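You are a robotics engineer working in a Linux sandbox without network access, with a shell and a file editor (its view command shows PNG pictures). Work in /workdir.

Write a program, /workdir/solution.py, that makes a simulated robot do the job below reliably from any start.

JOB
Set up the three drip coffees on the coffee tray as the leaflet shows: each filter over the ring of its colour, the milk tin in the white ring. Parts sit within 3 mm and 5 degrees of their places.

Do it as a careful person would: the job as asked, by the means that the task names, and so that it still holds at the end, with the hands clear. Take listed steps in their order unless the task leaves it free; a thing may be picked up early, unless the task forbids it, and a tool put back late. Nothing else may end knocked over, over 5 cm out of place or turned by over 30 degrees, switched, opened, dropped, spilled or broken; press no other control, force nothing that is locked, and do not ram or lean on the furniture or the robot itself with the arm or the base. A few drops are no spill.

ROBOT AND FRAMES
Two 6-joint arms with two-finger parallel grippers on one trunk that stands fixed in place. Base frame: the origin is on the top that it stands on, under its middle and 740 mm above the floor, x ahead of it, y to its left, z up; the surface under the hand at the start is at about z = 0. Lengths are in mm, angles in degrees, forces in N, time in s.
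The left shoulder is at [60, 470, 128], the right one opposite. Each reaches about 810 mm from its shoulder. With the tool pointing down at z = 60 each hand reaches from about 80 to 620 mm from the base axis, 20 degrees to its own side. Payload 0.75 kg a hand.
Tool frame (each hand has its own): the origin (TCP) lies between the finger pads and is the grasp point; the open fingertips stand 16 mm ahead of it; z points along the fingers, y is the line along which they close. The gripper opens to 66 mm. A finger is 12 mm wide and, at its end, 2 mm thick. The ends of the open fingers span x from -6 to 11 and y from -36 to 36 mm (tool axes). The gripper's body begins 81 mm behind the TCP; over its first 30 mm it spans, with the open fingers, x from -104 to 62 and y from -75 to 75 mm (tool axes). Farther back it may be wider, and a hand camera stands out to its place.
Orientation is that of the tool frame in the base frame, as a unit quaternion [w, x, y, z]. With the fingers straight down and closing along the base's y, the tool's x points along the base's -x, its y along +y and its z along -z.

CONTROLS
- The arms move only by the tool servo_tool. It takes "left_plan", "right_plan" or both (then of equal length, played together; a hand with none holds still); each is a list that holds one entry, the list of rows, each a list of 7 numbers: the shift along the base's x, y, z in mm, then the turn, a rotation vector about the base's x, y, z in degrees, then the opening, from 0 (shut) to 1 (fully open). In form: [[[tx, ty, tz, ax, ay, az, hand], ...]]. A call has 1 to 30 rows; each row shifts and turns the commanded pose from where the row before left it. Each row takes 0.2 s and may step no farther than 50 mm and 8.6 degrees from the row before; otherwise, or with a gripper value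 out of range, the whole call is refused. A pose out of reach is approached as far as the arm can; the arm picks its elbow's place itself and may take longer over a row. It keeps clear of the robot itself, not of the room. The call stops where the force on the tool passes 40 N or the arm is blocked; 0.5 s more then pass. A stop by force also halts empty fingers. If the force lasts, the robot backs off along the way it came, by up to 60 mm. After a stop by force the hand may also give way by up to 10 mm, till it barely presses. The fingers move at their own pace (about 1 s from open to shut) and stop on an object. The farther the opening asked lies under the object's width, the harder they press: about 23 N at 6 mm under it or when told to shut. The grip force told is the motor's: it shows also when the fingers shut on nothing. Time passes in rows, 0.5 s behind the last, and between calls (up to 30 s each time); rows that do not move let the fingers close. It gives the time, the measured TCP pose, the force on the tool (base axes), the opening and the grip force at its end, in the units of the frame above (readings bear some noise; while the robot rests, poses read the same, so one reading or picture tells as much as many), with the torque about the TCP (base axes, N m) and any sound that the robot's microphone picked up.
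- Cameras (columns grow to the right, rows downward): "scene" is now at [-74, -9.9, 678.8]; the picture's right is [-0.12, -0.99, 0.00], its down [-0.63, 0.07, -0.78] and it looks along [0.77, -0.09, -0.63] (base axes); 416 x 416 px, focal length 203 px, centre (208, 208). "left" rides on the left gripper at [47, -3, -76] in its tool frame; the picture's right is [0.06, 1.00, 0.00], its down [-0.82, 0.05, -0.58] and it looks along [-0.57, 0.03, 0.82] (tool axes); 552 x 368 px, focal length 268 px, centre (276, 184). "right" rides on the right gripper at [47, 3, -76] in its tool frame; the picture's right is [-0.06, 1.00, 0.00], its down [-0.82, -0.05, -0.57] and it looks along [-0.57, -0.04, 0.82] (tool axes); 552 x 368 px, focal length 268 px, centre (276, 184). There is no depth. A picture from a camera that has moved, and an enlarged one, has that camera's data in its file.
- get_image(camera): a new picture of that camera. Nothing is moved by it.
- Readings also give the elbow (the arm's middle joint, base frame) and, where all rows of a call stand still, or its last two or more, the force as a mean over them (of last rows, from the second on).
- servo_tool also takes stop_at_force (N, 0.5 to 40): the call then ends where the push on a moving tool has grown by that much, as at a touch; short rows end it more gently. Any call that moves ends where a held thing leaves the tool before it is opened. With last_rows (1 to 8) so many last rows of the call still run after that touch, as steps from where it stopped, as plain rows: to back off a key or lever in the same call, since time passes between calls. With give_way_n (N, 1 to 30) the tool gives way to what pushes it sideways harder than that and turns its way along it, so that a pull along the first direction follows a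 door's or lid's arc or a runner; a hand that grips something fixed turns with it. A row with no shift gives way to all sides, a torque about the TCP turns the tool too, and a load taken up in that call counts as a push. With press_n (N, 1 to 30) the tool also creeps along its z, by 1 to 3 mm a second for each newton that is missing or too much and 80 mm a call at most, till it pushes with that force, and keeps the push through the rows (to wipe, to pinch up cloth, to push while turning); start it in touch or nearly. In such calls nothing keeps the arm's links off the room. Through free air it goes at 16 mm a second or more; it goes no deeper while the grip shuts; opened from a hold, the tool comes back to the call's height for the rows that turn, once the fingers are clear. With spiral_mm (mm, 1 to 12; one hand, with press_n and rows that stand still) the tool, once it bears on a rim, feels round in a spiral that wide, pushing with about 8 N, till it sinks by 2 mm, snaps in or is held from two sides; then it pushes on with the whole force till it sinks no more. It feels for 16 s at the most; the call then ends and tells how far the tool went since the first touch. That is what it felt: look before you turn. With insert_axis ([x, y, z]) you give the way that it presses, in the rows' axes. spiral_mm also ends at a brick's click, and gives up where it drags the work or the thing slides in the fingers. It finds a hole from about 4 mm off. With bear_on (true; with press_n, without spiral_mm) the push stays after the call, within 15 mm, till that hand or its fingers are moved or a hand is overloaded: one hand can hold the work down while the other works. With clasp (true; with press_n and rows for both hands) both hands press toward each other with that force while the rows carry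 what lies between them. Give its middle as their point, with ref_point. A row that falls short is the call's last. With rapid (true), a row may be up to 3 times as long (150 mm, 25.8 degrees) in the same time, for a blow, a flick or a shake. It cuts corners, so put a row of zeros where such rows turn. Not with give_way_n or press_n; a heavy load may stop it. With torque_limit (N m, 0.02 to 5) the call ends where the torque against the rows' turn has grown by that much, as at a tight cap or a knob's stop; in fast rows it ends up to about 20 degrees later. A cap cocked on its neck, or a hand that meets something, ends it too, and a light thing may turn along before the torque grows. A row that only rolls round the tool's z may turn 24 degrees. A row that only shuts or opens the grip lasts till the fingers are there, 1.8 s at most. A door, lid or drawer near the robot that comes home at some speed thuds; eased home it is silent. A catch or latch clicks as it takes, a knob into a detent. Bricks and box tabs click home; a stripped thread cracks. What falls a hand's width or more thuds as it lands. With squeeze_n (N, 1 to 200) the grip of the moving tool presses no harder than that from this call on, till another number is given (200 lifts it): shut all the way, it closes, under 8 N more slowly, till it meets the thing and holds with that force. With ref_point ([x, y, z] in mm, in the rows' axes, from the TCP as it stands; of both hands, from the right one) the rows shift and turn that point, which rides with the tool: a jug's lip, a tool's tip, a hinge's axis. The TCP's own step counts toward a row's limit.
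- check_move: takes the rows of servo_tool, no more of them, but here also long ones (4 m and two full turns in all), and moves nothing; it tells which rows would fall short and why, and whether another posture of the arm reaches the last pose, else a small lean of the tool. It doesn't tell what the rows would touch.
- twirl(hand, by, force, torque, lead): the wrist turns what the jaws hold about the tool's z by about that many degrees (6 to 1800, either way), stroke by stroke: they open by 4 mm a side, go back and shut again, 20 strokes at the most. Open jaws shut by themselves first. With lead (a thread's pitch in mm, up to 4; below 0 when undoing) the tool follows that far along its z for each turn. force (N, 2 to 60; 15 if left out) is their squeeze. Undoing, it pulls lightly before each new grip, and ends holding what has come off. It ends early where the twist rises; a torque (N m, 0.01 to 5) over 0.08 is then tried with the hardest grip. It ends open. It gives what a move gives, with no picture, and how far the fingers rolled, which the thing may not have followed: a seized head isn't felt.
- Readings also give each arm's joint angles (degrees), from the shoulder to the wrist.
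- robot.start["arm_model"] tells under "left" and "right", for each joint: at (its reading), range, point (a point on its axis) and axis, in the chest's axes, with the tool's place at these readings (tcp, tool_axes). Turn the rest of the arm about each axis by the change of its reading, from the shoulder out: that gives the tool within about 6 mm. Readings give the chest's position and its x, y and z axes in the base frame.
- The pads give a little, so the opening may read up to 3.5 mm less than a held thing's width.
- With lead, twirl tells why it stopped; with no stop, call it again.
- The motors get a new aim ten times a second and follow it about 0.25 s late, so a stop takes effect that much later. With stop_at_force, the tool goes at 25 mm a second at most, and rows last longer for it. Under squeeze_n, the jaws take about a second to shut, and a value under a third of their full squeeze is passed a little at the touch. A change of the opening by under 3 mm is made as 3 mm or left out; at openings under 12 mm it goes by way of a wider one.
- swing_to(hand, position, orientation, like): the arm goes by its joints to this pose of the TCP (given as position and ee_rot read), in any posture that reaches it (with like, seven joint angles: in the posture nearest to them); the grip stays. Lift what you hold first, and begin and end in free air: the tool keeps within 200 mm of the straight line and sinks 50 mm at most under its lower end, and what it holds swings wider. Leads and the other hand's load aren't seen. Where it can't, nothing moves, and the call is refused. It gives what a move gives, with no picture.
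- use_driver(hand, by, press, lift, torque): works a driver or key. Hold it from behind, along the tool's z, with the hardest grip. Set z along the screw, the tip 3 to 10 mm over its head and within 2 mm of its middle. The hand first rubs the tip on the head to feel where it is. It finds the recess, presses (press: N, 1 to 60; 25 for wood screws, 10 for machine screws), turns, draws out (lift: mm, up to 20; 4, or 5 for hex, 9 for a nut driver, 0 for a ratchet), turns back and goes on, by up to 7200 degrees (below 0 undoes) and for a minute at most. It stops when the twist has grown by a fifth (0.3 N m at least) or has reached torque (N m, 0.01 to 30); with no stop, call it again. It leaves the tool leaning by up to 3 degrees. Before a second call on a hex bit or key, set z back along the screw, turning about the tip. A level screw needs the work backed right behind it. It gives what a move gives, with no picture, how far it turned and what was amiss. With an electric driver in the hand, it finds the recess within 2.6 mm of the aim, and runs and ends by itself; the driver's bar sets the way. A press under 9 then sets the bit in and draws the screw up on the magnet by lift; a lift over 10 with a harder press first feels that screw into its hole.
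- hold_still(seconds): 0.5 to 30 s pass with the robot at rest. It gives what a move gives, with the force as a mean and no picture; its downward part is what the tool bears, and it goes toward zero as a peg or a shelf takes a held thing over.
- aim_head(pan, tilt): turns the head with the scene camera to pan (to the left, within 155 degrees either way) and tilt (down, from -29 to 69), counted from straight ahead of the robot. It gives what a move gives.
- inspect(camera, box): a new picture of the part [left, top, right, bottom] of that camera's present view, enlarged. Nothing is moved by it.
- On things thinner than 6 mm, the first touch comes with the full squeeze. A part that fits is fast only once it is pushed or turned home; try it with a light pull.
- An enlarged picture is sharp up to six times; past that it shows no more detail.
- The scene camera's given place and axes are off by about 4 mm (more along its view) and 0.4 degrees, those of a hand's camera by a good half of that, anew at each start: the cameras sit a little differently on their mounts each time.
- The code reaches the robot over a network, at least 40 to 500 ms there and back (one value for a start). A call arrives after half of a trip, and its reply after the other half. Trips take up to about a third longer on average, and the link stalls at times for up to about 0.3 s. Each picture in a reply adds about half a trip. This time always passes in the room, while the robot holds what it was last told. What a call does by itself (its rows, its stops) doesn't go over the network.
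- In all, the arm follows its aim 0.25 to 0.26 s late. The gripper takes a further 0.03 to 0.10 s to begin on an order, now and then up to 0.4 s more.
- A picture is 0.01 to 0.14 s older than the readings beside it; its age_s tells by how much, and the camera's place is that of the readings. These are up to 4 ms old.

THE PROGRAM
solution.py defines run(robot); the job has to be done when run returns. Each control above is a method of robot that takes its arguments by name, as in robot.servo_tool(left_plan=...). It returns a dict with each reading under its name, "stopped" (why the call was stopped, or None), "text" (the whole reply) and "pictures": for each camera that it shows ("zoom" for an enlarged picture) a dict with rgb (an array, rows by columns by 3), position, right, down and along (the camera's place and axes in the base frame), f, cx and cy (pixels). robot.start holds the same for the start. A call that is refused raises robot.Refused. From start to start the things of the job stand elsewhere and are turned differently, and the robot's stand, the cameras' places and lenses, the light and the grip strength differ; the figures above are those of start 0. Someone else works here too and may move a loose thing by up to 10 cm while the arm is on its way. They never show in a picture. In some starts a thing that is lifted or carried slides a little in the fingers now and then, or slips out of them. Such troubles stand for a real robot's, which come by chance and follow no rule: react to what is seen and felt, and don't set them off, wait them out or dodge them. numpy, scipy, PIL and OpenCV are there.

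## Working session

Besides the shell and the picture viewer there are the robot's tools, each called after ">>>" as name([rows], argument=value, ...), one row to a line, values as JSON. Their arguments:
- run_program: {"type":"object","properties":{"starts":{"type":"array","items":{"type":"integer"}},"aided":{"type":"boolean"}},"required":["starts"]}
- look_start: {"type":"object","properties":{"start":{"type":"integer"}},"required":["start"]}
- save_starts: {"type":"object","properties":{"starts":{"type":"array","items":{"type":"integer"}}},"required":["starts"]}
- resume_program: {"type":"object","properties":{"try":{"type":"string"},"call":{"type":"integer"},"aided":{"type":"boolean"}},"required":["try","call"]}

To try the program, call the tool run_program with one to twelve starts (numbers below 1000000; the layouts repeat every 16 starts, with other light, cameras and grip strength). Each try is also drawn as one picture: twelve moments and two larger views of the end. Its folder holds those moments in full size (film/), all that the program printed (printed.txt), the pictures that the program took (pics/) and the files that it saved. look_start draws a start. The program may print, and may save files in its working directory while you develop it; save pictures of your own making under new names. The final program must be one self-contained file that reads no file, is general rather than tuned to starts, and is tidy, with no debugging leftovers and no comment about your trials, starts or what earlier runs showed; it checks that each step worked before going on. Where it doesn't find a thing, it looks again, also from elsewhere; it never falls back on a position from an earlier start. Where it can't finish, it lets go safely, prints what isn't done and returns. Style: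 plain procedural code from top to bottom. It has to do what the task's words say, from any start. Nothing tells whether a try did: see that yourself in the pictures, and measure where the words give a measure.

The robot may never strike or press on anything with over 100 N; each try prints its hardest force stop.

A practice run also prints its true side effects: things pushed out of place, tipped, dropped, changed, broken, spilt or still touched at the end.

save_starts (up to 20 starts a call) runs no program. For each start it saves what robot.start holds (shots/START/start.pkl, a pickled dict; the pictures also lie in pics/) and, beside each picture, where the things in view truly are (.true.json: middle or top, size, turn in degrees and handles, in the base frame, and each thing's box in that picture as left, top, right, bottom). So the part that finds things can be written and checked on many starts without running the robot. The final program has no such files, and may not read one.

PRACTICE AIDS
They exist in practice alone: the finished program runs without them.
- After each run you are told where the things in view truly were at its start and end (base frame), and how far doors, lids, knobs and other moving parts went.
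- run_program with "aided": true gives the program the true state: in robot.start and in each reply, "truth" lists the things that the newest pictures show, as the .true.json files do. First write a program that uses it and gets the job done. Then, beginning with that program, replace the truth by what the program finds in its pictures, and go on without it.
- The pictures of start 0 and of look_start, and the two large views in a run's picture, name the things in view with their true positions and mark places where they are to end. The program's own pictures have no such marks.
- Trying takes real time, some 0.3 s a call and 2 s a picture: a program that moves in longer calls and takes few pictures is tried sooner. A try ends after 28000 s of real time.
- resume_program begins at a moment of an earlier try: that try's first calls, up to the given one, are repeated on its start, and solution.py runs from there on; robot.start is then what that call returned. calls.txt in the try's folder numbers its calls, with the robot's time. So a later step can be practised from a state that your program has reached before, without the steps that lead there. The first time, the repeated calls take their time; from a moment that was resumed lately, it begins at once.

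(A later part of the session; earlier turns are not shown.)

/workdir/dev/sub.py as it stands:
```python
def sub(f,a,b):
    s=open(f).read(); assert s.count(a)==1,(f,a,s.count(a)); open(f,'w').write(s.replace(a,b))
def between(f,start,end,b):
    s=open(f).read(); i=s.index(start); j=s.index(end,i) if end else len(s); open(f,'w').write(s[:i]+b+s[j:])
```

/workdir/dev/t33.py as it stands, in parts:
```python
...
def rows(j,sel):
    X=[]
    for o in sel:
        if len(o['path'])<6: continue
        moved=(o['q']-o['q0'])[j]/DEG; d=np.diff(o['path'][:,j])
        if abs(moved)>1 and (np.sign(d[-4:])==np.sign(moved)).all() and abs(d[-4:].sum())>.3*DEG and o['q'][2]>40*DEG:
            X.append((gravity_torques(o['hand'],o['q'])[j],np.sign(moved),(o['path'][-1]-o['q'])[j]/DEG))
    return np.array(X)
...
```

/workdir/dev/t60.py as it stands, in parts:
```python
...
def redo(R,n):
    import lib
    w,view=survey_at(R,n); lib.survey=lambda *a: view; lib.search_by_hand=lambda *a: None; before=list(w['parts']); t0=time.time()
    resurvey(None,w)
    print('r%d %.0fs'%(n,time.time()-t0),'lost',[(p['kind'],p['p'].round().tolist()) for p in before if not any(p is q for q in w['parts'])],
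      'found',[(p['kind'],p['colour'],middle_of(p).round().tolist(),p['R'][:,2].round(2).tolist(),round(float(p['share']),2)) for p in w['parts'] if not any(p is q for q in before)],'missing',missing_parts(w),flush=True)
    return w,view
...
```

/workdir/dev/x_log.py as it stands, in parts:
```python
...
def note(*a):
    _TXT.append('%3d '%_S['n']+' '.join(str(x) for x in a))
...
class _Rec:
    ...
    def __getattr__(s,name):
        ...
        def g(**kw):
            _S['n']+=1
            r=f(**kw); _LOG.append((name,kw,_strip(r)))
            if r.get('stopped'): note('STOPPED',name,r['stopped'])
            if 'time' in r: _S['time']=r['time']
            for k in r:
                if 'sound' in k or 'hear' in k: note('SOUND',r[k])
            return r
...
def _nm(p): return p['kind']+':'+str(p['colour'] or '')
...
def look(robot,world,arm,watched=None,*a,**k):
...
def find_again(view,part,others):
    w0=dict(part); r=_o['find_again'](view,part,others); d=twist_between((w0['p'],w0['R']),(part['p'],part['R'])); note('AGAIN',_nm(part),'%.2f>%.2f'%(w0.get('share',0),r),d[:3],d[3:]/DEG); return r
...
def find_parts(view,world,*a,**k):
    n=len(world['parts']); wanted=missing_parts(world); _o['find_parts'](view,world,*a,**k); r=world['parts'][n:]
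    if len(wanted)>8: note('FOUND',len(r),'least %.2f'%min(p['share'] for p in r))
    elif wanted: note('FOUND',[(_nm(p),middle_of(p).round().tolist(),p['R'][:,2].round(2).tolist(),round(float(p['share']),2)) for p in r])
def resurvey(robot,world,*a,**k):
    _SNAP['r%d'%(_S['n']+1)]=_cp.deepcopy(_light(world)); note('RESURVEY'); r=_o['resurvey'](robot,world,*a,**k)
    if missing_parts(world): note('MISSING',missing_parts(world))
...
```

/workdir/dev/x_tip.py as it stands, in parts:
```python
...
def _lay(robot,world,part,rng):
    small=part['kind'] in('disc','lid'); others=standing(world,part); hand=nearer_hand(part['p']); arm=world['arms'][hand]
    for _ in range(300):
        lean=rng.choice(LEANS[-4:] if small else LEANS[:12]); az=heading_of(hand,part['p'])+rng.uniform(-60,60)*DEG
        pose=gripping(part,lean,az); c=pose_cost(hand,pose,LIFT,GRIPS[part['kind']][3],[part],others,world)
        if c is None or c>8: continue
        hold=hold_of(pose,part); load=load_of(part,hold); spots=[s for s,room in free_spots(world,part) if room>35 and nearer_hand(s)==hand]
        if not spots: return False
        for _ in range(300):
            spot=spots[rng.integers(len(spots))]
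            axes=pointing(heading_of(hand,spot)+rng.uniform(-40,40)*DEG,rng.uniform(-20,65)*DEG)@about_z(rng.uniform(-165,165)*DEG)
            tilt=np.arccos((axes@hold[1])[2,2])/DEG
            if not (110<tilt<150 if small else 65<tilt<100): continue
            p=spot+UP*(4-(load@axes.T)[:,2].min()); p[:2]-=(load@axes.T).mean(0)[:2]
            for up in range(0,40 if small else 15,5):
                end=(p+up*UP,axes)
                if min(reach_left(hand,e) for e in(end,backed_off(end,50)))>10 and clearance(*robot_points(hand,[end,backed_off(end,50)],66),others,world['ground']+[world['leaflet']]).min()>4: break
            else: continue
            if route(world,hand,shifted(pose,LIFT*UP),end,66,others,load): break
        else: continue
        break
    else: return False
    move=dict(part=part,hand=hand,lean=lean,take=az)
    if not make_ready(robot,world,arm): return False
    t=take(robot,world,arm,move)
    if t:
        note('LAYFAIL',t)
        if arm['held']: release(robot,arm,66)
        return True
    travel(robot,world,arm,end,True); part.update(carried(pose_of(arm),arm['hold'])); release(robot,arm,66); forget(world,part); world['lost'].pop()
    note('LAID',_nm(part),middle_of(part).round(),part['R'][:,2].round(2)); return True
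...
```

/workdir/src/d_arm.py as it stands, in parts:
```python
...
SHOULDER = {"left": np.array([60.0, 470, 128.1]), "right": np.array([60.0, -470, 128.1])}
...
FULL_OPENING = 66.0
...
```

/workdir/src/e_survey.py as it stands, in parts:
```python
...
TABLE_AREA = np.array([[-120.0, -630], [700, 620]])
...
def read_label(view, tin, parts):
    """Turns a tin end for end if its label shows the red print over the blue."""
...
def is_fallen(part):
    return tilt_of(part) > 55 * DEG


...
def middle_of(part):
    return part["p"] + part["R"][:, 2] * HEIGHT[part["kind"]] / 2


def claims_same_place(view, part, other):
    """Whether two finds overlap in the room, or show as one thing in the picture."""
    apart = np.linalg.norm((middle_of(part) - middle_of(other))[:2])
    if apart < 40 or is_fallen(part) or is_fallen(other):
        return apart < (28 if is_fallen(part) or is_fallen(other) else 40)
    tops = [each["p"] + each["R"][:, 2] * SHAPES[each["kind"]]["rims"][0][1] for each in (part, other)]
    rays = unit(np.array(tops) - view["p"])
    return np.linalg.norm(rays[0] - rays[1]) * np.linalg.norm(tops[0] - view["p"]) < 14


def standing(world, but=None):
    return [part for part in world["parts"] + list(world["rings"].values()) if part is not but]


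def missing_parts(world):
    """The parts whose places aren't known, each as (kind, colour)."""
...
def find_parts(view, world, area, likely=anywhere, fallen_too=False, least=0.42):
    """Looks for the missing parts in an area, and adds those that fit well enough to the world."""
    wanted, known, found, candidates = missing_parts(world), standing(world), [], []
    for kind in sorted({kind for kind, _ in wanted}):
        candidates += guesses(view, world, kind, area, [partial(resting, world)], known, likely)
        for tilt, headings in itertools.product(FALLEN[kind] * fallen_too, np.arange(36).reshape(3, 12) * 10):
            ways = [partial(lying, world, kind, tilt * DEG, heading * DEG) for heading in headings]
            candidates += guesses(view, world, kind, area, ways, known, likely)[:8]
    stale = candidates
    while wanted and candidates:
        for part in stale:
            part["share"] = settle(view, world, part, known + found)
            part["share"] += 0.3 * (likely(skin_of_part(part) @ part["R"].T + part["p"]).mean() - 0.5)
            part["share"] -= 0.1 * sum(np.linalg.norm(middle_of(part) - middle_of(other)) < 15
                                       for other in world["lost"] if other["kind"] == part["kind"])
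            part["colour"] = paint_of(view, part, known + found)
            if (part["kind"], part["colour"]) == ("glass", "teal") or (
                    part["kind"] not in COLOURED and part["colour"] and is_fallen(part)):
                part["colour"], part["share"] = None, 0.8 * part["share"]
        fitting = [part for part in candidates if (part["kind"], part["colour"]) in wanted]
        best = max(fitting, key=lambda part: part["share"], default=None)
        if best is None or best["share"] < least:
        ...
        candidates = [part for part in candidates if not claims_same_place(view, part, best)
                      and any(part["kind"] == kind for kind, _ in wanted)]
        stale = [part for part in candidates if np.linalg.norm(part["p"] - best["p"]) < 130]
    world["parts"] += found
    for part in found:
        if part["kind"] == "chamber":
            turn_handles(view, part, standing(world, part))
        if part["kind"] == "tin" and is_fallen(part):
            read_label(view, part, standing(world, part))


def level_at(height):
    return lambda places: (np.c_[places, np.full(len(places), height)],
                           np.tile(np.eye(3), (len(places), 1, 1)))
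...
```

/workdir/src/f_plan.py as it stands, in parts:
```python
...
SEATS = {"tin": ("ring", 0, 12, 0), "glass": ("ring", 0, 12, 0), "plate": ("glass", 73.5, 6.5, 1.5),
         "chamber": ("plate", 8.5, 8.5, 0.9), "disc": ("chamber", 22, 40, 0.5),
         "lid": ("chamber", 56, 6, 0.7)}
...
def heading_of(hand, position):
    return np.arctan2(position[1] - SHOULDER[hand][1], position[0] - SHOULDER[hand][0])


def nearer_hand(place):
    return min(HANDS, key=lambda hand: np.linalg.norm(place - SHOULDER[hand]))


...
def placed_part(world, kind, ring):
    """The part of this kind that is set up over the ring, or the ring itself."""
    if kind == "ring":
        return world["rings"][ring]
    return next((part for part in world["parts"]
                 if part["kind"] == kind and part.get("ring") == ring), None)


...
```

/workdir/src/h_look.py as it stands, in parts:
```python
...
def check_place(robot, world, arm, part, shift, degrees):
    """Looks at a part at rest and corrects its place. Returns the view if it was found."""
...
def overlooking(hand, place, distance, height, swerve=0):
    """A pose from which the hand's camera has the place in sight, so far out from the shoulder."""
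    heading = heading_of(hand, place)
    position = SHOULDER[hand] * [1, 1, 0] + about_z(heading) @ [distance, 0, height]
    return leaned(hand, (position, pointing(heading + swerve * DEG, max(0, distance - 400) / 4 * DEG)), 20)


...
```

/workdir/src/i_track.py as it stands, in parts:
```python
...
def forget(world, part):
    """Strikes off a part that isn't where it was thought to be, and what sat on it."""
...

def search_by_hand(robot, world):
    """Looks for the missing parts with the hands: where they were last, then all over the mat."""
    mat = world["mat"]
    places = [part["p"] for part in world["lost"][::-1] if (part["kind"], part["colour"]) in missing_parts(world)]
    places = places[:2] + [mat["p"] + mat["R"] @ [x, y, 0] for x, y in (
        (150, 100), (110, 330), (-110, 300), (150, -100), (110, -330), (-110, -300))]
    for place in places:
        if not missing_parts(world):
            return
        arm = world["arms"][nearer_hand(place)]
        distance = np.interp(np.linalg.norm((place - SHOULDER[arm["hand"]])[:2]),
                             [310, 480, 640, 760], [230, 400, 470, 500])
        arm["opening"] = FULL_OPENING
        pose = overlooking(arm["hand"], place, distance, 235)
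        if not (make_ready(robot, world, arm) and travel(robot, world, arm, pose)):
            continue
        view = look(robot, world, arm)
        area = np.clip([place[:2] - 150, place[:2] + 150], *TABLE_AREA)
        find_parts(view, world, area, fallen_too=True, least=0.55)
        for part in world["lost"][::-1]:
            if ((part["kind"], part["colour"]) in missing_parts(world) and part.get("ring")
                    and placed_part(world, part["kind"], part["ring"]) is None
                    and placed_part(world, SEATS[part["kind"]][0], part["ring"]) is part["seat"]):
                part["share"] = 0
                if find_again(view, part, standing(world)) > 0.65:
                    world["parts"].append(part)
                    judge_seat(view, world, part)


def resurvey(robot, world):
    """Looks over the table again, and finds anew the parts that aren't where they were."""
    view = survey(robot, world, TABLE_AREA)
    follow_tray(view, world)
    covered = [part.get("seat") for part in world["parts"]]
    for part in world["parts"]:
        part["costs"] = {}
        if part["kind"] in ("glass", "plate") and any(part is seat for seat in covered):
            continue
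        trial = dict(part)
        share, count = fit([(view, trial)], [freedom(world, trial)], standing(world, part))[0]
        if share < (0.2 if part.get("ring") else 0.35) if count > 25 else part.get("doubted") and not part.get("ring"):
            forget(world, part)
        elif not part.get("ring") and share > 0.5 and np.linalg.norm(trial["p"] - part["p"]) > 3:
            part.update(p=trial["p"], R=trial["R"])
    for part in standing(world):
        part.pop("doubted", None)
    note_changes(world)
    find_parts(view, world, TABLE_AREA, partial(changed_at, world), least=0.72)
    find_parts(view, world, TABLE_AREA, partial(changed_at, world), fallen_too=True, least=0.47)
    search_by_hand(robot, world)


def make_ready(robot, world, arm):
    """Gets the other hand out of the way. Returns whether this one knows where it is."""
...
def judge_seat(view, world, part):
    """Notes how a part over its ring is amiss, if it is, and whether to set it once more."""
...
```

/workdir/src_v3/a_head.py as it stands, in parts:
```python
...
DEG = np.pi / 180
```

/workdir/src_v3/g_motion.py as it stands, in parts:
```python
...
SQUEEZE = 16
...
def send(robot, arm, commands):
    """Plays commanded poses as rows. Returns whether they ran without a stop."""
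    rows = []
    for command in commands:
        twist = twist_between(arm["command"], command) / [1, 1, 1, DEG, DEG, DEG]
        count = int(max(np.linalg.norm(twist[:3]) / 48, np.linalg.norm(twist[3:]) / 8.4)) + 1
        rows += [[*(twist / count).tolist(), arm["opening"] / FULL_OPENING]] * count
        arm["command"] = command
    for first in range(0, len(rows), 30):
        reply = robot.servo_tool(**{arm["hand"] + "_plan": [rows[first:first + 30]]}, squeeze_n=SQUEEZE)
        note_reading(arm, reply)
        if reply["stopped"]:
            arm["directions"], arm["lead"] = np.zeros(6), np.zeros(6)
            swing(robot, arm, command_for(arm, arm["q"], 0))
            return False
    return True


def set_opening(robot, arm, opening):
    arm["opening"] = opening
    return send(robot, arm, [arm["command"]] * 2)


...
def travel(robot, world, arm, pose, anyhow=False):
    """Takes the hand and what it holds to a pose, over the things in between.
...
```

View /workdir/viz/a.png

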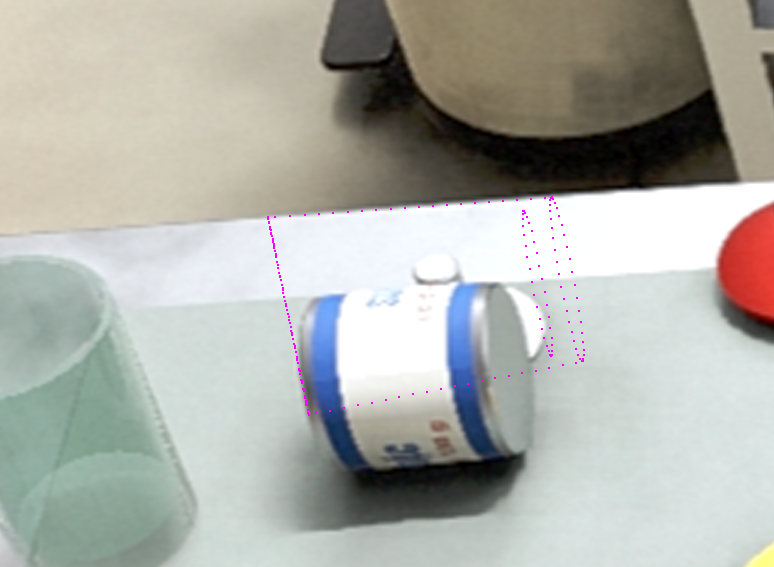

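View /workdir/viz/b.png

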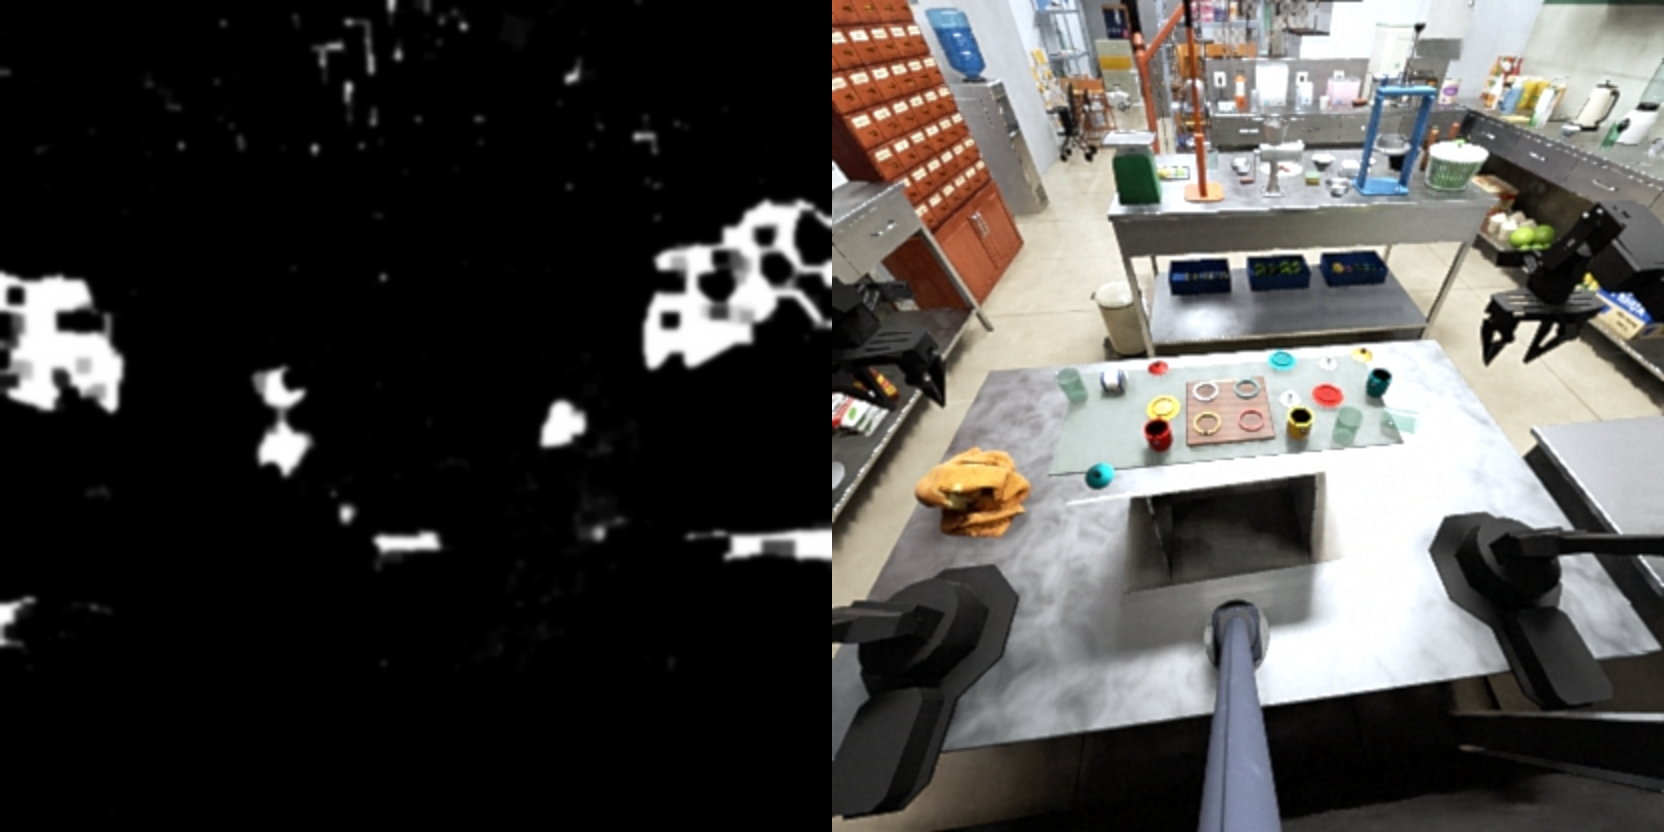

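```bash
cd /workdir/runs; python3 - <<'E'
import glob,re,collections,numpy as np
D=collections.defaultdict(list)
for f in glob.glob('020_*/notes.txt')+glob.glob('017_*/notes.txt'):
    state=None
    for l in open(f):
        if ' MOVE ' in l: state='take'; kind=l.split()[3].split(':')[0]
        if 'look f' in l:
            m=re.search(r'held ([\d.]+)',l); w=re.search(r' (glass|tin|plate|chamber|disc|lid) ([\d.]+)',l); fv=float(re.search(r'look f([\d.]+)',l).group(1))
            if m:
                D['held',kind].append(float(m.group(1))); state='after'
                if w: D['seat',w.group(1)].append(float(w.group(2)))
                D['view','held'].append(fv)
            elif w: D[state,w.group(1)].append(float(w.group(2))); D['view',state].append(fv)
for k in sorted(D): v=np.sort(D[k]); print(k,len(v),v[:8],np.percentile(v,[10,50]))
E
```

```text
('after', 'chamber') 54 [0.75 0.75 0.75 0.77 0.81 0.81 0.82 0.83] [0.813 0.88 ]
('after', 'disc') 41 [0.65 0.71 0.72 0.74 0.76 0.76 0.78 0.81] [0.76 0.88]
('after', 'glass') 49 [0.58 0.59 0.61 0.62 0.63 0.64 0.66 0.67] [0.638 0.78 ]
('after', 'lid') 68 [0.72 0.74 0.74 0.74 0.75 0.75 0.75 0.75] [0.75 0.8 ]
('after', 'plate') 44 [0.71 0.72 0.73 0.74 0.74 0.74 0.75 0.77] [0.74 0.79]
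('after', 'tin') 20 [0.54 0.54 0.55 0.6  0.61 0.64 0.64 0.71] [0.549 0.74 ]
('held', 'chamber') 151 [0.53 0.53 0.57 0.57 0.59 0.62 0.65 0.66] [0.71 0.84]
('held', 'disc') 121 [0.71 0.71 0.72 0.72 0.72 0.73 0.74 0.75] [0.79 0.89]
('held', 'glass') 150 [0.57 0.57 0.58 0.59 0.6  0.6  0.6  0.6 ] [0.63 0.74]
('held', 'lid') 173 [0.62 0.63 0.64 0.64 0.65 0.65 0.65 0.66] [0.682 0.76 ]
('held', 'plate') 131 [0.53 0.63 0.65 0.65 0.66 0.66 0.66 0.69] [0.71 0.83]
('held', 'tin') 64 [0.39 0.7  0.72 0.74 0.75 0.78 0.78 0.79] [0.783 0.85 ]
('seat', 'chamber') 147 [0.5  0.59 0.62 0.63 0.63 0.65 0.67 0.69] [0.752 0.87 ]
('seat', 'glass') 82 [0. 0. 0. 0. 0. 0. 0. 0.] [0.   0.75]
('seat', 'plate') 84 [0.   0.47 0.58 0.62 0.66 0.71 0.72 0.73] [0.75 0.86]
('take', 'chamber') 56 [0.71 0.71 0.72 0.77 0.78 0.79 0.8  0.8 ] [0.795 0.915]
('take', 'disc') 43 [0.05 0.67 0.71 0.77 0.8  0.81 0.83 0.86] [0.802 0.94 ]
('take', 'glass') 52 [0.   0.12 0.55 0.57 0.58 0.59 0.6  0.61] [0.591 0.735]
('take', 'lid') 70 [0.12 0.6  0.63 0.68 0.69 0.7  0.7  0.72] [0.718 0.785]
('take', 'plate') 46 [0.54 0.72 0.74 0.76 0.77 0.77 0.78 0.78] [0.77 0.82]
('take', 'tin') 25 [0.   0.   0.   0.37 0.58 0.64 0.65 0.66] [0.148 0.79 ]
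('view', 'after') 276 [0.63 0.66 0.67 0.67 0.68 0.68 0.69 0.69] [0.735 0.81 ]
('view', 'held') 790 [0. 0. 0. 0. 0. 0. 0. 0.] [0.44 0.75]
('view', 'take') 292 [0.17 0.23 0.24 0.25 0.4  0.51 0.53 0.53] [0.64 0.78]
```

```bash
cd /workdir; python3 - <<'E'
exec(open('dev/sub.py').read())
sub('src/e_survey.py','''    """Looks for the missing parts in an area, and adds those that fit well enough to the world."""''','''    """Looks for the missing parts in an area. Adds those that fit to the world, and returns them."""''')
sub('src/e_survey.py','''            read_label(view, part, standing(world, part))


def level_at''','''            read_label(view, part, standing(world, part))
    return found


def level_at''')
sub('src/e_survey.py','part["share"] -= 0.1 * sum(','part["share"] -= 0.15 * sum(')
sub('src/e_survey.py','''    if apart < 40 or is_fallen(part) or is_fallen(other):
        return apart < (28 if is_fallen(part) or is_fallen(other) else 40)
''','''    if is_fallen(part) or is_fallen(other):
        return apart < 28
''')
sub('src/e_survey.py','''    return np.linalg.norm(rays[0] - rays[1]) * np.linalg.norm(tops[0] - view["p"]) < 14''','''    return apart < 40 or np.linalg.norm(rays[0] - rays[1]) * np.linalg.norm(tops[0] - view["p"]) < 14''')
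between('src/i_track.py','def search_by_hand(','def resurvey(','''def look_over(robot, world, place, height):
    """Takes the nearer hand to where its camera looks down on a place. Returns its arm, or None."""
    hand = nearer_hand(place)
    arm = world["arms"][hand]
    far = np.linalg.norm((place - SHOULDER[hand])[:2])
    pose = overlooking(hand, place, np.interp(far, [180, 480, 640, 760], [100, 400, 470, 500]), height)
    arm["opening"] = FULL_OPENING
    return arm if make_ready(robot, world, arm) and travel(robot, world, arm, pose) else None


def borne_out(robot, world, part):
    """Whether a close look with a hand shows the part where it was found."""
    place = middle_of(part)
    arm = look_over(robot, world, place, 150) or look_over(robot, world, place, 260)
    return bool(arm and check_place(robot, world, arm, part, 2.0, 3.0))


def search(robot, world, view, area, likely, least):
    """Looks for the missing parts, fallen ones too, and has a hand check the weaker finds."""
    found = find_parts(view, world, area, likely, True, least)
    for part in found:
        if part["share"] < 0.8 and not borne_out(robot, world, part):
            forget(world, part)
    return found


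def search_by_hand(robot, world):
    """Looks for the missing parts with the hands: where they were last, then all over the mat."""
    mat = world["mat"]
    places = [part["p"] for part in world["lost"][::-1]
              if (part["kind"], part["colour"]) in missing_parts(world)]
    places = places[:4] + [mat["p"] + mat["R"] @ [x, y, 0] for x, y in (
        (150, 100), (110, 330), (-110, 300), (150, -100), (110, -330), (-110, -300))]
    for place in places:
        if not (missing_parts(world) and (arm := look_over(robot, world, place, 235))):
            continue
        view = look(robot, world, arm)
        for part in world["lost"][::-1]:
            if ((part["kind"], part["colour"]) in missing_parts(world) and part.get("ring")
                    and placed_part(world, part["kind"], part["ring"]) is None
                    and placed_part(world, SEATS[part["kind"]][0], part["ring"]) is part["seat"]):
                part["share"] = 0
                if find_again(view, part, standing(world)) > 0.65:
                    world["parts"].append(part)
                    judge_seat(view, world, part)
        search(robot, world, view, np.clip([place[:2] - 150, place[:2] + 150], *TABLE_AREA), anywhere, 0.5)


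''')
sub('src/i_track.py','''    find_parts(view, world, TABLE_AREA, partial(changed_at, world), least=0.72)
    find_parts(view, world, TABLE_AREA, partial(changed_at, world), fallen_too=True, least=0.47)
''','''    likely = partial(changed_at, world)
    find_parts(view, world, TABLE_AREA, likely, least=0.8)
    for _ in range(3):
        if not search(robot, world, view, TABLE_AREA, likely, 0.42):
            break
''')
sub('dev/x_log.py',"""    elif wanted: note('FOUND',[(_nm(p),middle_of(p).round().tolist(),p['R'][:,2].round(2).tolist(),round(float(p['share']),2)) for p in r])
""","""    elif wanted: note('FOUND',[(_nm(p),middle_of(p).round().tolist(),p['R'][:,2].round(2).tolist(),round(float(p['share']),2)) for p in r])
    return r
""")
sub('dev/t60.py',"lib.search_by_hand=lambda *a: None;","lib.search_by_hand=lambda *a: None; lib.borne_out=lambda *a: True;")
E
sed -n '/^def resurvey/,/^def make_ready/p' src/i_track.py
```

```text
def resurvey(robot, world):
    """Looks over the table again, and finds anew the parts that aren't where they were."""
    view = survey(robot, world, TABLE_AREA)
    follow_tray(view, world)
    covered = [part.get("seat") for part in world["parts"]]
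    for part in world["parts"]:
        part["costs"] = {}
        if part["kind"] in ("glass", "plate") and any(part is seat for seat in covered):
            continue
        trial = dict(part)
        share, count = fit([(view, trial)], [freedom(world, trial)], standing(world, part))[0]
        if share < (0.2 if part.get("ring") else 0.35) if count > 25 else part.get("doubted") and not part.get("ring"):
            forget(world, part)
        elif not part.get("ring") and share > 0.5 and np.linalg.norm(trial["p"] - part["p"]) > 3:
            part.update(p=trial["p"], R=trial["R"])
    for part in standing(world):
        part.pop("doubted", None)
    note_changes(world)
    likely = partial(changed_at, world)
    find_parts(view, world, TABLE_AREA, likely, least=0.8)
    for _ in range(3):
        if not search(robot, world, view, TABLE_AREA, likely, 0.42):
            break
    search_by_hand(robot, world)


def make_ready(robot, world, arm):
```

```bash
cd /workdir; python3 - <<'E'
exec(open('dev/sub.py').read())
sub('src/g_motion.py','''        reply = robot.servo_tool(**{arm["hand"] + "_plan": [rows[first:first + 30]]}, squeeze_n=SQUEEZE)
''','''        plan = {arm["hand"] + "_plan": [rows[first:first + 30]]}
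        try:
            reply = robot.servo_tool(**plan, squeeze_n=SQUEEZE)
        except robot.Refused:
            reply = dict(robot.hold_still(seconds=0.5), stopped="refused")
''')
sub('src/g_motion.py','''    arm["opening"] = opening
''','''    arm["opening"] = min(opening, FULL_OPENING)
''')
sub('dev/x_tip.py',"rng.uniform(-20,65)*DEG","rng.uniform(-20,85 if small else 65)*DEG")
sub('dev/x_tip.py',"110<tilt<150 if small","128<tilt<170 if small")
sub('dev/x_tip.py',"range(0,40 if small else 15,5)","range(0,90 if small else 15,5)")
sub('dev/x_tip.py',"; world['lost'].pop()","")
sub('dev/x_tip.py',"        if c is None or c>8: continue","        if c is None or c>(14 if small else 8) or abs(az-heading_of(hand,part['p']))>(60 if small else 40)*DEG: continue")
sub('dev/x_log.py',"            r=f(**kw); ","""            try: r=f(**kw)
            except s.Refused as e: note('REFUSED',name,e); _S['n']-=1; raise
            """)
E
dev/build.sh dev/x_log.py dev/x_tip.py
```

```text
built 2418 lines
```

>>> run_program(starts=[0,1,2,5,6,7], aided=true)

```text
start 0: the program ran to its end; ended at 470 s after 415 calls; force stops 0; side effects: none; picture: runs/022_start0/film.png
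truly, at the start (base frame, mm): coffee tray middle [482.0, -20.0, 21.0], turned 90.0 degrees; small drip glass middle [408.0, -449.0, 44.0], turned -159.0 degrees; red drip plate middle [502.0, -277.0, 17.0], turned 90.0 degrees; red filter chamber middle [397.0, 139.0, 39.0], turned 180.0 degrees; coffee press disc middle [653.0, -69.0, 24.0], turned -146.0 degrees; red filter lid middle [590.0, 188.0, 23.0], turned 76.0 degrees; small drip glass middle [375.0, -281.0, 48.0], turned 84.0 degrees; gold drip plate middle [502.0, 139.0, 17.0], turned 90.0 degrees; gold filter chamber middle [397.0, -179.0, 39.0], turned 180.0 degrees; coffee press disc middle [607.0, -277.0, 24.0], turned 90.0 degrees; gold filter lid middle [649.0, -352.0, 23.0], turned 163.0 degrees; small drip glass middle [489.0, 252.0, 48.0], turned -20.0 degrees; teal drip plate middle [607.0, -179.0, 17.0], turned 90.0 degrees; teal filter chamber middle [494.0, -417.0, 39.0], turned 95.0 degrees; coffee press disc middle [682.0, 233.0, 20.0], turned -5.0 degrees; teal filter lid middle [588.0, 324.0, 23.0], turned 67.0 degrees
truly, at the end (base frame, mm): coffee tray middle [482.0, -20.0, 21.0], turned 90.0 degrees; small drip glass middle [410.0, -371.0, 48.0], turned -127.0 degrees; red drip plate middle [502.0, -277.0, 17.0], turned 90.0 degrees; red filter chamber middle [397.0, 139.0, 39.0], turned 180.0 degrees; coffee press disc middle [653.0, -69.0, 24.0], turned -146.0 degrees; red filter lid middle [590.0, 188.0, 23.0], turned 76.0 degrees; small drip glass middle [375.0, -281.0, 48.0], turned 84.0 degrees; gold drip plate middle [502.0, 139.0, 17.0], turned 90.0 degrees; gold filter chamber middle [397.0, -179.0, 39.0], turned 180.0 degrees; coffee press disc middle [607.0,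 -277.0, 24.0], turned 90.0 degrees; gold filter lid middle [649.0, -352.0, 23.0], turned 163.0 degrees; small drip glass middle [489.0, 252.0, 48.0], turned -20.0 degrees; teal drip plate middle [607.0, -179.0, 17.0], turned 90.0 degrees; teal filter chamber middle [560.0, -355.0, 39.0], turned 48.0 degrees; coffee press disc middle [330.0, 235.0, 13.0], turned -50.0 degrees; teal filter lid middle [635.0, 276.0, 23.0], turned -99.0 degrees

start 1: the program ran to its end; ended at 908 s after 422 calls; force stops 0; side effects: ph glass2 broken; picture: runs/022_start1/film.png
truly, at the start (base frame, mm): coffee tray middle [482.0, -120.0, 21.0], turned 90.0 degrees; small drip glass middle [407.0, -514.0, 48.0], turned -143.0 degrees; red drip plate middle [505.0, -387.0, 17.0], turned -174.0 degrees; red filter chamber middle [397.0, 39.0, 39.0], turned 180.0 degrees; coffee press disc middle [532.0, -284.0, 24.0], turned -9.0 degrees; red filter lid middle [669.0, -38.0, 21.0], turned 145.0 degrees; small drip glass middle [355.0, -391.0, 48.0], turned -126.0 degrees; gold drip plate middle [502.0, 39.0, 17.0], turned 90.0 degrees; gold filter chamber middle [401.0, -299.0, 39.0], turned -6.0 degrees; coffee press disc middle [628.0, -412.0, 24.0], turned -177.0 degrees; gold filter lid middle [613.0, -547.0, 15.0], turned 148.0 degrees; small drip glass middle [604.0, 231.0, 48.0], turned -70.0 degrees; teal drip plate middle [667.0, -211.0, 15.0], turned 45.0 degrees; teal filter chamber middle [502.0, -475.0, 39.0], turned 180.0 degrees; coffee press disc middle [319.0, 170.0, 20.0], turned 58.0 degrees; teal filter lid middle [593.0, 135.0, 23.0], turned 179.0 degrees
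truly, at the end (base frame, mm): coffee tray middle [482.0, -120.0, 21.0], turned 90.0 degrees; small drip glass middle [407.0, -514.0, 48.0], turned -143.0 degrees; red drip plate middle [505.0, -387.0, 17.0], turned -174.0 degrees; red filter chamber middle [397.0, 39.0, 39.0], turned 180.0 degrees; coffee press disc middle [532.0, -284.0, 24.0], turned -9.0 degrees; red filter lid middle [669.0, -38.0, 21.0], turned 145.0 degrees; small drip glass middle [355.0, -391.0, 48.0], turned -126.0 degrees; gold drip plate middle [502.0, 39.0, 17.0], turned 90.0 degrees; gold filter chamber middle [625.0, -289.0, 39.0], turned 19.0 degrees; coffee press disc middle [628.0, -412.0, 24.0], turned -177.0 degrees; gold filter lid middle [613.0, -547.0, 15.0], turned 148.0 degrees; teal drip plate middle [667.0, -211.0, 15.0], turned 45.0 degrees; teal filter chamber middle [502.0, -475.0, 39.0], turned 180.0 degrees; coffee press disc middle [372.0, 117.0, 24.0], turned -129.0 degrees; teal filter lid middle [548.0, 210.0, 23.0], turned -77.0 degrees; small milk tin middle [446.0, 144.0, 34.0], turned -165.0 degrees

start 2: the program ran to its end; ended at 506 s after 434 calls; force stops 0; side effects: none; picture: runs/022_start2/film.png
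truly, at the start (base frame, mm): coffee tray middle [482.0, -20.0, 21.0], turned 90.0 degrees; small drip glass middle [376.0, -445.0, 40.0], turned 10.0 degrees; red drip plate middle [502.0, -277.0, 17.0], turned 90.0 degrees; red filter chamber middle [391.0, 130.0, 39.0], turned 2.0 degrees; coffee press disc middle [483.0, -183.0, 24.0], turned 155.0 degrees; red filter lid middle [670.0, -22.0, 21.0], turned 14.0 degrees; small drip glass middle [390.0, -322.0, 48.0], turned 105.0 degrees; gold drip plate middle [502.0, 139.0, 17.0], turned 90.0 degrees; gold filter chamber middle [397.0, -179.0, 39.0], turned 180.0 degrees; coffee press disc middle [617.0, -308.0, 24.0], turned -168.0 degrees; small drip glass middle [364.0, 251.0, 48.0], turned -65.0 degrees; teal drip plate middle [635.0, -201.0, 17.0], turned 119.0 degrees; teal filter chamber middle [513.0, -440.0, 35.0], turned 72.0 degrees; coffee press disc middle [578.0, 293.0, 24.0], turned -59.0 degrees; teal filter lid middle [502.0, 237.0, 23.0], turned 90.0 degrees; small milk tin middle [677.0, 253.0, 31.0], turned -128.0 degrees
truly, at the end (base frame, mm): coffee tray middle [482.0, -20.0, 21.0], turned 90.0 degrees; small drip glass middle [376.0, -445.0, 40.0], turned 10.0 degrees; red drip plate middle [502.0, -277.0, 17.0], turned 90.0 degrees; red filter chamber middle [391.0, 130.0, 39.0], turned 2.0 degrees; coffee press disc middle [483.0, -183.0, 24.0], turned 155.0 degrees; red filter lid middle [671.0, -22.0, 21.0], turned 14.0 degrees; small drip glass middle [392.0, -279.0, 48.0], turned 144.0 degrees; gold drip plate middle [502.0, 139.0, 17.0], turned 90.0 degrees; gold filter chamber middle [397.0, -179.0, 39.0], turned 180.0 degrees; coffee press disc middle [617.0, -308.0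, 24.0], turned -168.0 degrees; gold filter lid middle [493.0, -392.0, 23.0], turned 40.0 degrees; small drip glass middle [364.0, 251.0, 48.0], turned -65.0 degrees; teal drip plate middle [635.0, -201.0, 17.0], turned 119.0 degrees; teal filter chamber middle [568.0, -373.0, 39.0], turned 89.0 degrees; coffee press disc middle [578.0, 293.0, 24.0], turned -59.0 degrees; teal filter lid middle [502.0, 237.0, 23.0], turned 90.0 degrees

start 5: the program ran to its end; ended at 455 s after 312 calls; force stops 0; side effects: none; picture: runs/022_start5/film.png
truly, at the start (base frame, mm): coffee tray middle [482.0, -20.0, 21.0], turned 90.0 degrees; small drip glass middle [371.0, -386.0, 48.0], turned 62.0 degrees; red drip plate middle [502.0, -277.0, 17.0], turned 90.0 degrees; red filter chamber middle [397.0, 139.0, 39.0], turned 180.0 degrees; coffee press disc middle [502.0, -179.0, 24.0], turned 90.0 degrees; red filter lid middle [655.0, 161.0, 23.0], turned 114.0 degrees; small drip glass middle [371.0, -280.0, 48.0], turned 4.0 degrees; gold drip plate middle [502.0, 139.0, 17.0], turned 90.0 degrees; gold filter chamber middle [397.0, -179.0, 39.0], turned 180.0 degrees; coffee press disc middle [624.0, -311.0, 24.0], turned 175.0 degrees; gold filter lid middle [647.0, -417.0, 23.0], turned 73.0 degrees; small drip glass middle [566.0, 358.0, 48.0], turned -13.0 degrees; teal drip plate middle [649.0, -184.0, 17.0], turned 102.0 degrees; teal filter chamber middle [506.0, -405.0, 39.0], turned 134.0 degrees; coffee press disc middle [633.0, 266.0, 24.0], turned -179.0 degrees; teal filter lid middle [323.0, 267.0, 19.0], turned 16.0 degrees
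truly, at the end (base frame, mm): coffee tray middle [482.0, -20.0, 21.0], turned 90.0 degrees; small drip glass middle [430.0, -374.0, 48.0], turned 60.0 degrees; red drip plate middle [502.0, -277.0, 17.0], turned 90.0 degrees; red filter chamber middle [410.0, 134.0, 39.0], turned 98.0 degrees; coffee press disc middle [502.0, -179.0, 24.0], turned 90.0 degrees; red filter lid middle [655.0, 161.0, 23.0], turned 114.0 degrees; small drip glass middle [371.0, -280.0, 48.0], turned 4.0 degrees; gold drip plate middle [502.0, 139.0, 17.0], turned 90.0 degrees; gold filter chamber middle [397.0, -179.0, 39.0], turned 180.0 degrees; coffee press disc middle [624.0, -311.0, 24.0], turned 175.0 degrees; gold filter lid middle [647.0, -417.0, 23.0], turned 73.0 degrees; small drip glass middle [566.0, 358.0, 48.0], turned -13.0 degrees; teal drip plate middle [649.0, -184.0, 17.0], turned 102.0 degrees; teal filter chamber middle [506.0, -405.0, 39.0], turned 134.0 degrees; coffee press disc middle [522.0, 259.0, 24.0], turned -162.0 degrees; teal filter lid middle [375.0, 180.0, 23.0], turned -148.0 degrees

start 6: the program ran to its end; ended at 960 s after 529 calls; force stops 0; side effects: none; picture: runs/022_start6/film.png
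truly, at the start (base frame, mm): coffee tray middle [482.0, -20.0, 21.0], turned 90.0 degrees; small drip glass middle [357.0, -402.0, 48.0], turned -60.0 degrees; red drip plate middle [502.0, -277.0, 17.0], turned 90.0 degrees; red filter chamber middle [388.0, 192.0, 39.0], turned -113.0 degrees; coffee press disc middle [502.0, -179.0, 24.0], turned 90.0 degrees; red filter lid middle [681.0, 73.0, 19.0], turned -167.0 degrees; small drip glass middle [372.0, -310.0, 48.0], turned 129.0 degrees; gold drip plate middle [502.0, 139.0, 17.0], turned 90.0 degrees; gold filter chamber middle [384.0, -219.0, 39.0], turned 7.0 degrees; coffee press disc middle [587.0, -275.0, 24.0], turned 157.0 degrees; gold filter lid middle [634.0, -376.0, 23.0], turned -135.0 degrees; small drip glass middle [607.0, 236.0, 48.0], turned -155.0 degrees; teal drip plate middle [649.0, -107.0, 17.0], turned -159.0 degrees; teal filter chamber middle [520.0, -403.0, 39.0], turned 69.0 degrees; coffee press disc middle [618.0, 334.0, 24.0], turned -36.0 degrees; teal filter lid middle [502.0, 237.0, 23.0], turned 90.0 degrees
truly, at the end (base frame, mm): coffee tray middle [482.0, -20.0, 21.0], turned 90.0 degrees; small drip glass middle [357.0, -402.0, 48.0], turned -60.0 degrees; red drip plate middle [502.0, -277.0, 17.0], turned 90.0 degrees; red filter chamber middle [388.0, 192.0, 39.0], turned -113.0 degrees; coffee press disc middle [502.0, -179.0, 24.0], turned 90.0 degrees; red filter lid middle [525.0, 325.0, 23.0], turned 13.0 degrees; small drip glass middle [372.0, -310.0, 48.0], turned 129.0 degrees; gold drip plate middle [502.0, 139.0, 17.0], turned 90.0 degrees; gold filter chamber middle [384.0, -219.0, 39.0], turned 7.0 degrees; coffee press disc middle [587.0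, -275.0, 24.0], turned 157.0 degrees; gold filter lid middle [634.0, -376.0, 23.0], turned -135.0 degrees; small drip glass middle [612.0, 232.0, 34.0], turned -10.0 degrees; teal drip plate middle [649.0, -107.0, 17.0], turned -159.0 degrees; teal filter chamber middle [554.0, -352.0, 39.0], turned 80.0 degrees; coffee press disc middle [618.0, 322.0, 24.0], turned 60.0 degrees; teal filter lid middle [502.0, 237.0, 23.0], turned 90.0 degrees

start 7: the program ran to its end; ended at 1196 s after 554 calls; force stops 0; side effects: ph tin on the floor; picture: runs/022_start7/film.png
truly, at the start (base frame, mm): coffee tray middle [482.0, -20.0, 21.0], turned 90.0 degrees; small drip glass middle [365.0, -443.0, 44.0], turned -145.0 degrees; red drip plate middle [502.0, -277.0, 17.0], turned 90.0 degrees; red filter chamber middle [361.0, 181.0, 39.0], turned -73.0 degrees; coffee press disc middle [502.0, -179.0, 24.0], turned 90.0 degrees; red filter lid middle [638.0, 159.0, 23.0], turned 34.0 degrees; small drip glass middle [376.0, -279.0, 48.0], turned 177.0 degrees; gold drip plate middle [502.0, 139.0, 17.0], turned 90.0 degrees; gold filter chamber middle [382.0, -178.0, 39.0], turned -82.0 degrees; coffee press disc middle [592.0, -290.0, 24.0], turned -81.0 degrees; gold filter lid middle [618.0, -446.0, 15.0], turned -123.0 degrees; small drip glass middle [470.0, 240.0, 48.0], turned -75.0 degrees; teal drip plate middle [660.0, -137.0, 17.0], turned 149.0 degrees; teal filter chamber middle [506.0, -413.0, 39.0], turned -24.0 degrees; coffee press disc middle [684.0, 291.0, 20.0], turned -36.0 degrees; teal filter lid middle [551.0, 326.0, 23.0], turned 90.0 degrees
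truly, at the end (base frame, mm): coffee tray middle [482.0, -20.0, 21.0], turned 90.0 degrees; small drip glass middle [284.0, -471.0, 40.0], turned -161.0 degrees; red drip plate middle [502.0, -277.0, 17.0], turned 90.0 degrees; red filter chamber middle [361.0, 181.0, 39.0], turned -73.0 degrees; coffee press disc middle [452.0, -375.0, 24.0], turned -129.0 degrees; red filter lid middle [638.0, 159.0, 23.0], turned 34.0 degrees; small drip glass middle [376.0, -279.0, 48.0], turned 177.0 degrees; gold drip plate middle [502.0, 139.0, 17.0], turned 90.0 degrees; gold filter chamber middle [588.0, -211.0, 39.0], turned 11.0 degrees; coffee press disc middle [592.0, -290.0, 24.0], turned -81.0 degrees; gold filter lid middle [618.0, -446.0, 15.0], turned -123.0 degrees; small drip glass middle [470.0, 240.0, 48.0], turned -75.0 degrees; teal drip plate middle [660.0, -137.0, 17.0], turned 149.0 degrees; teal filter chamber middle [506.0, -413.0, 39.0], turned -24.0 degrees; coffee press disc middle [684.0, 291.0, 20.0], turned -35.0 degrees; teal filter lid middle [510.0, 339.0, 23.0], turned -103.0 degrees
```

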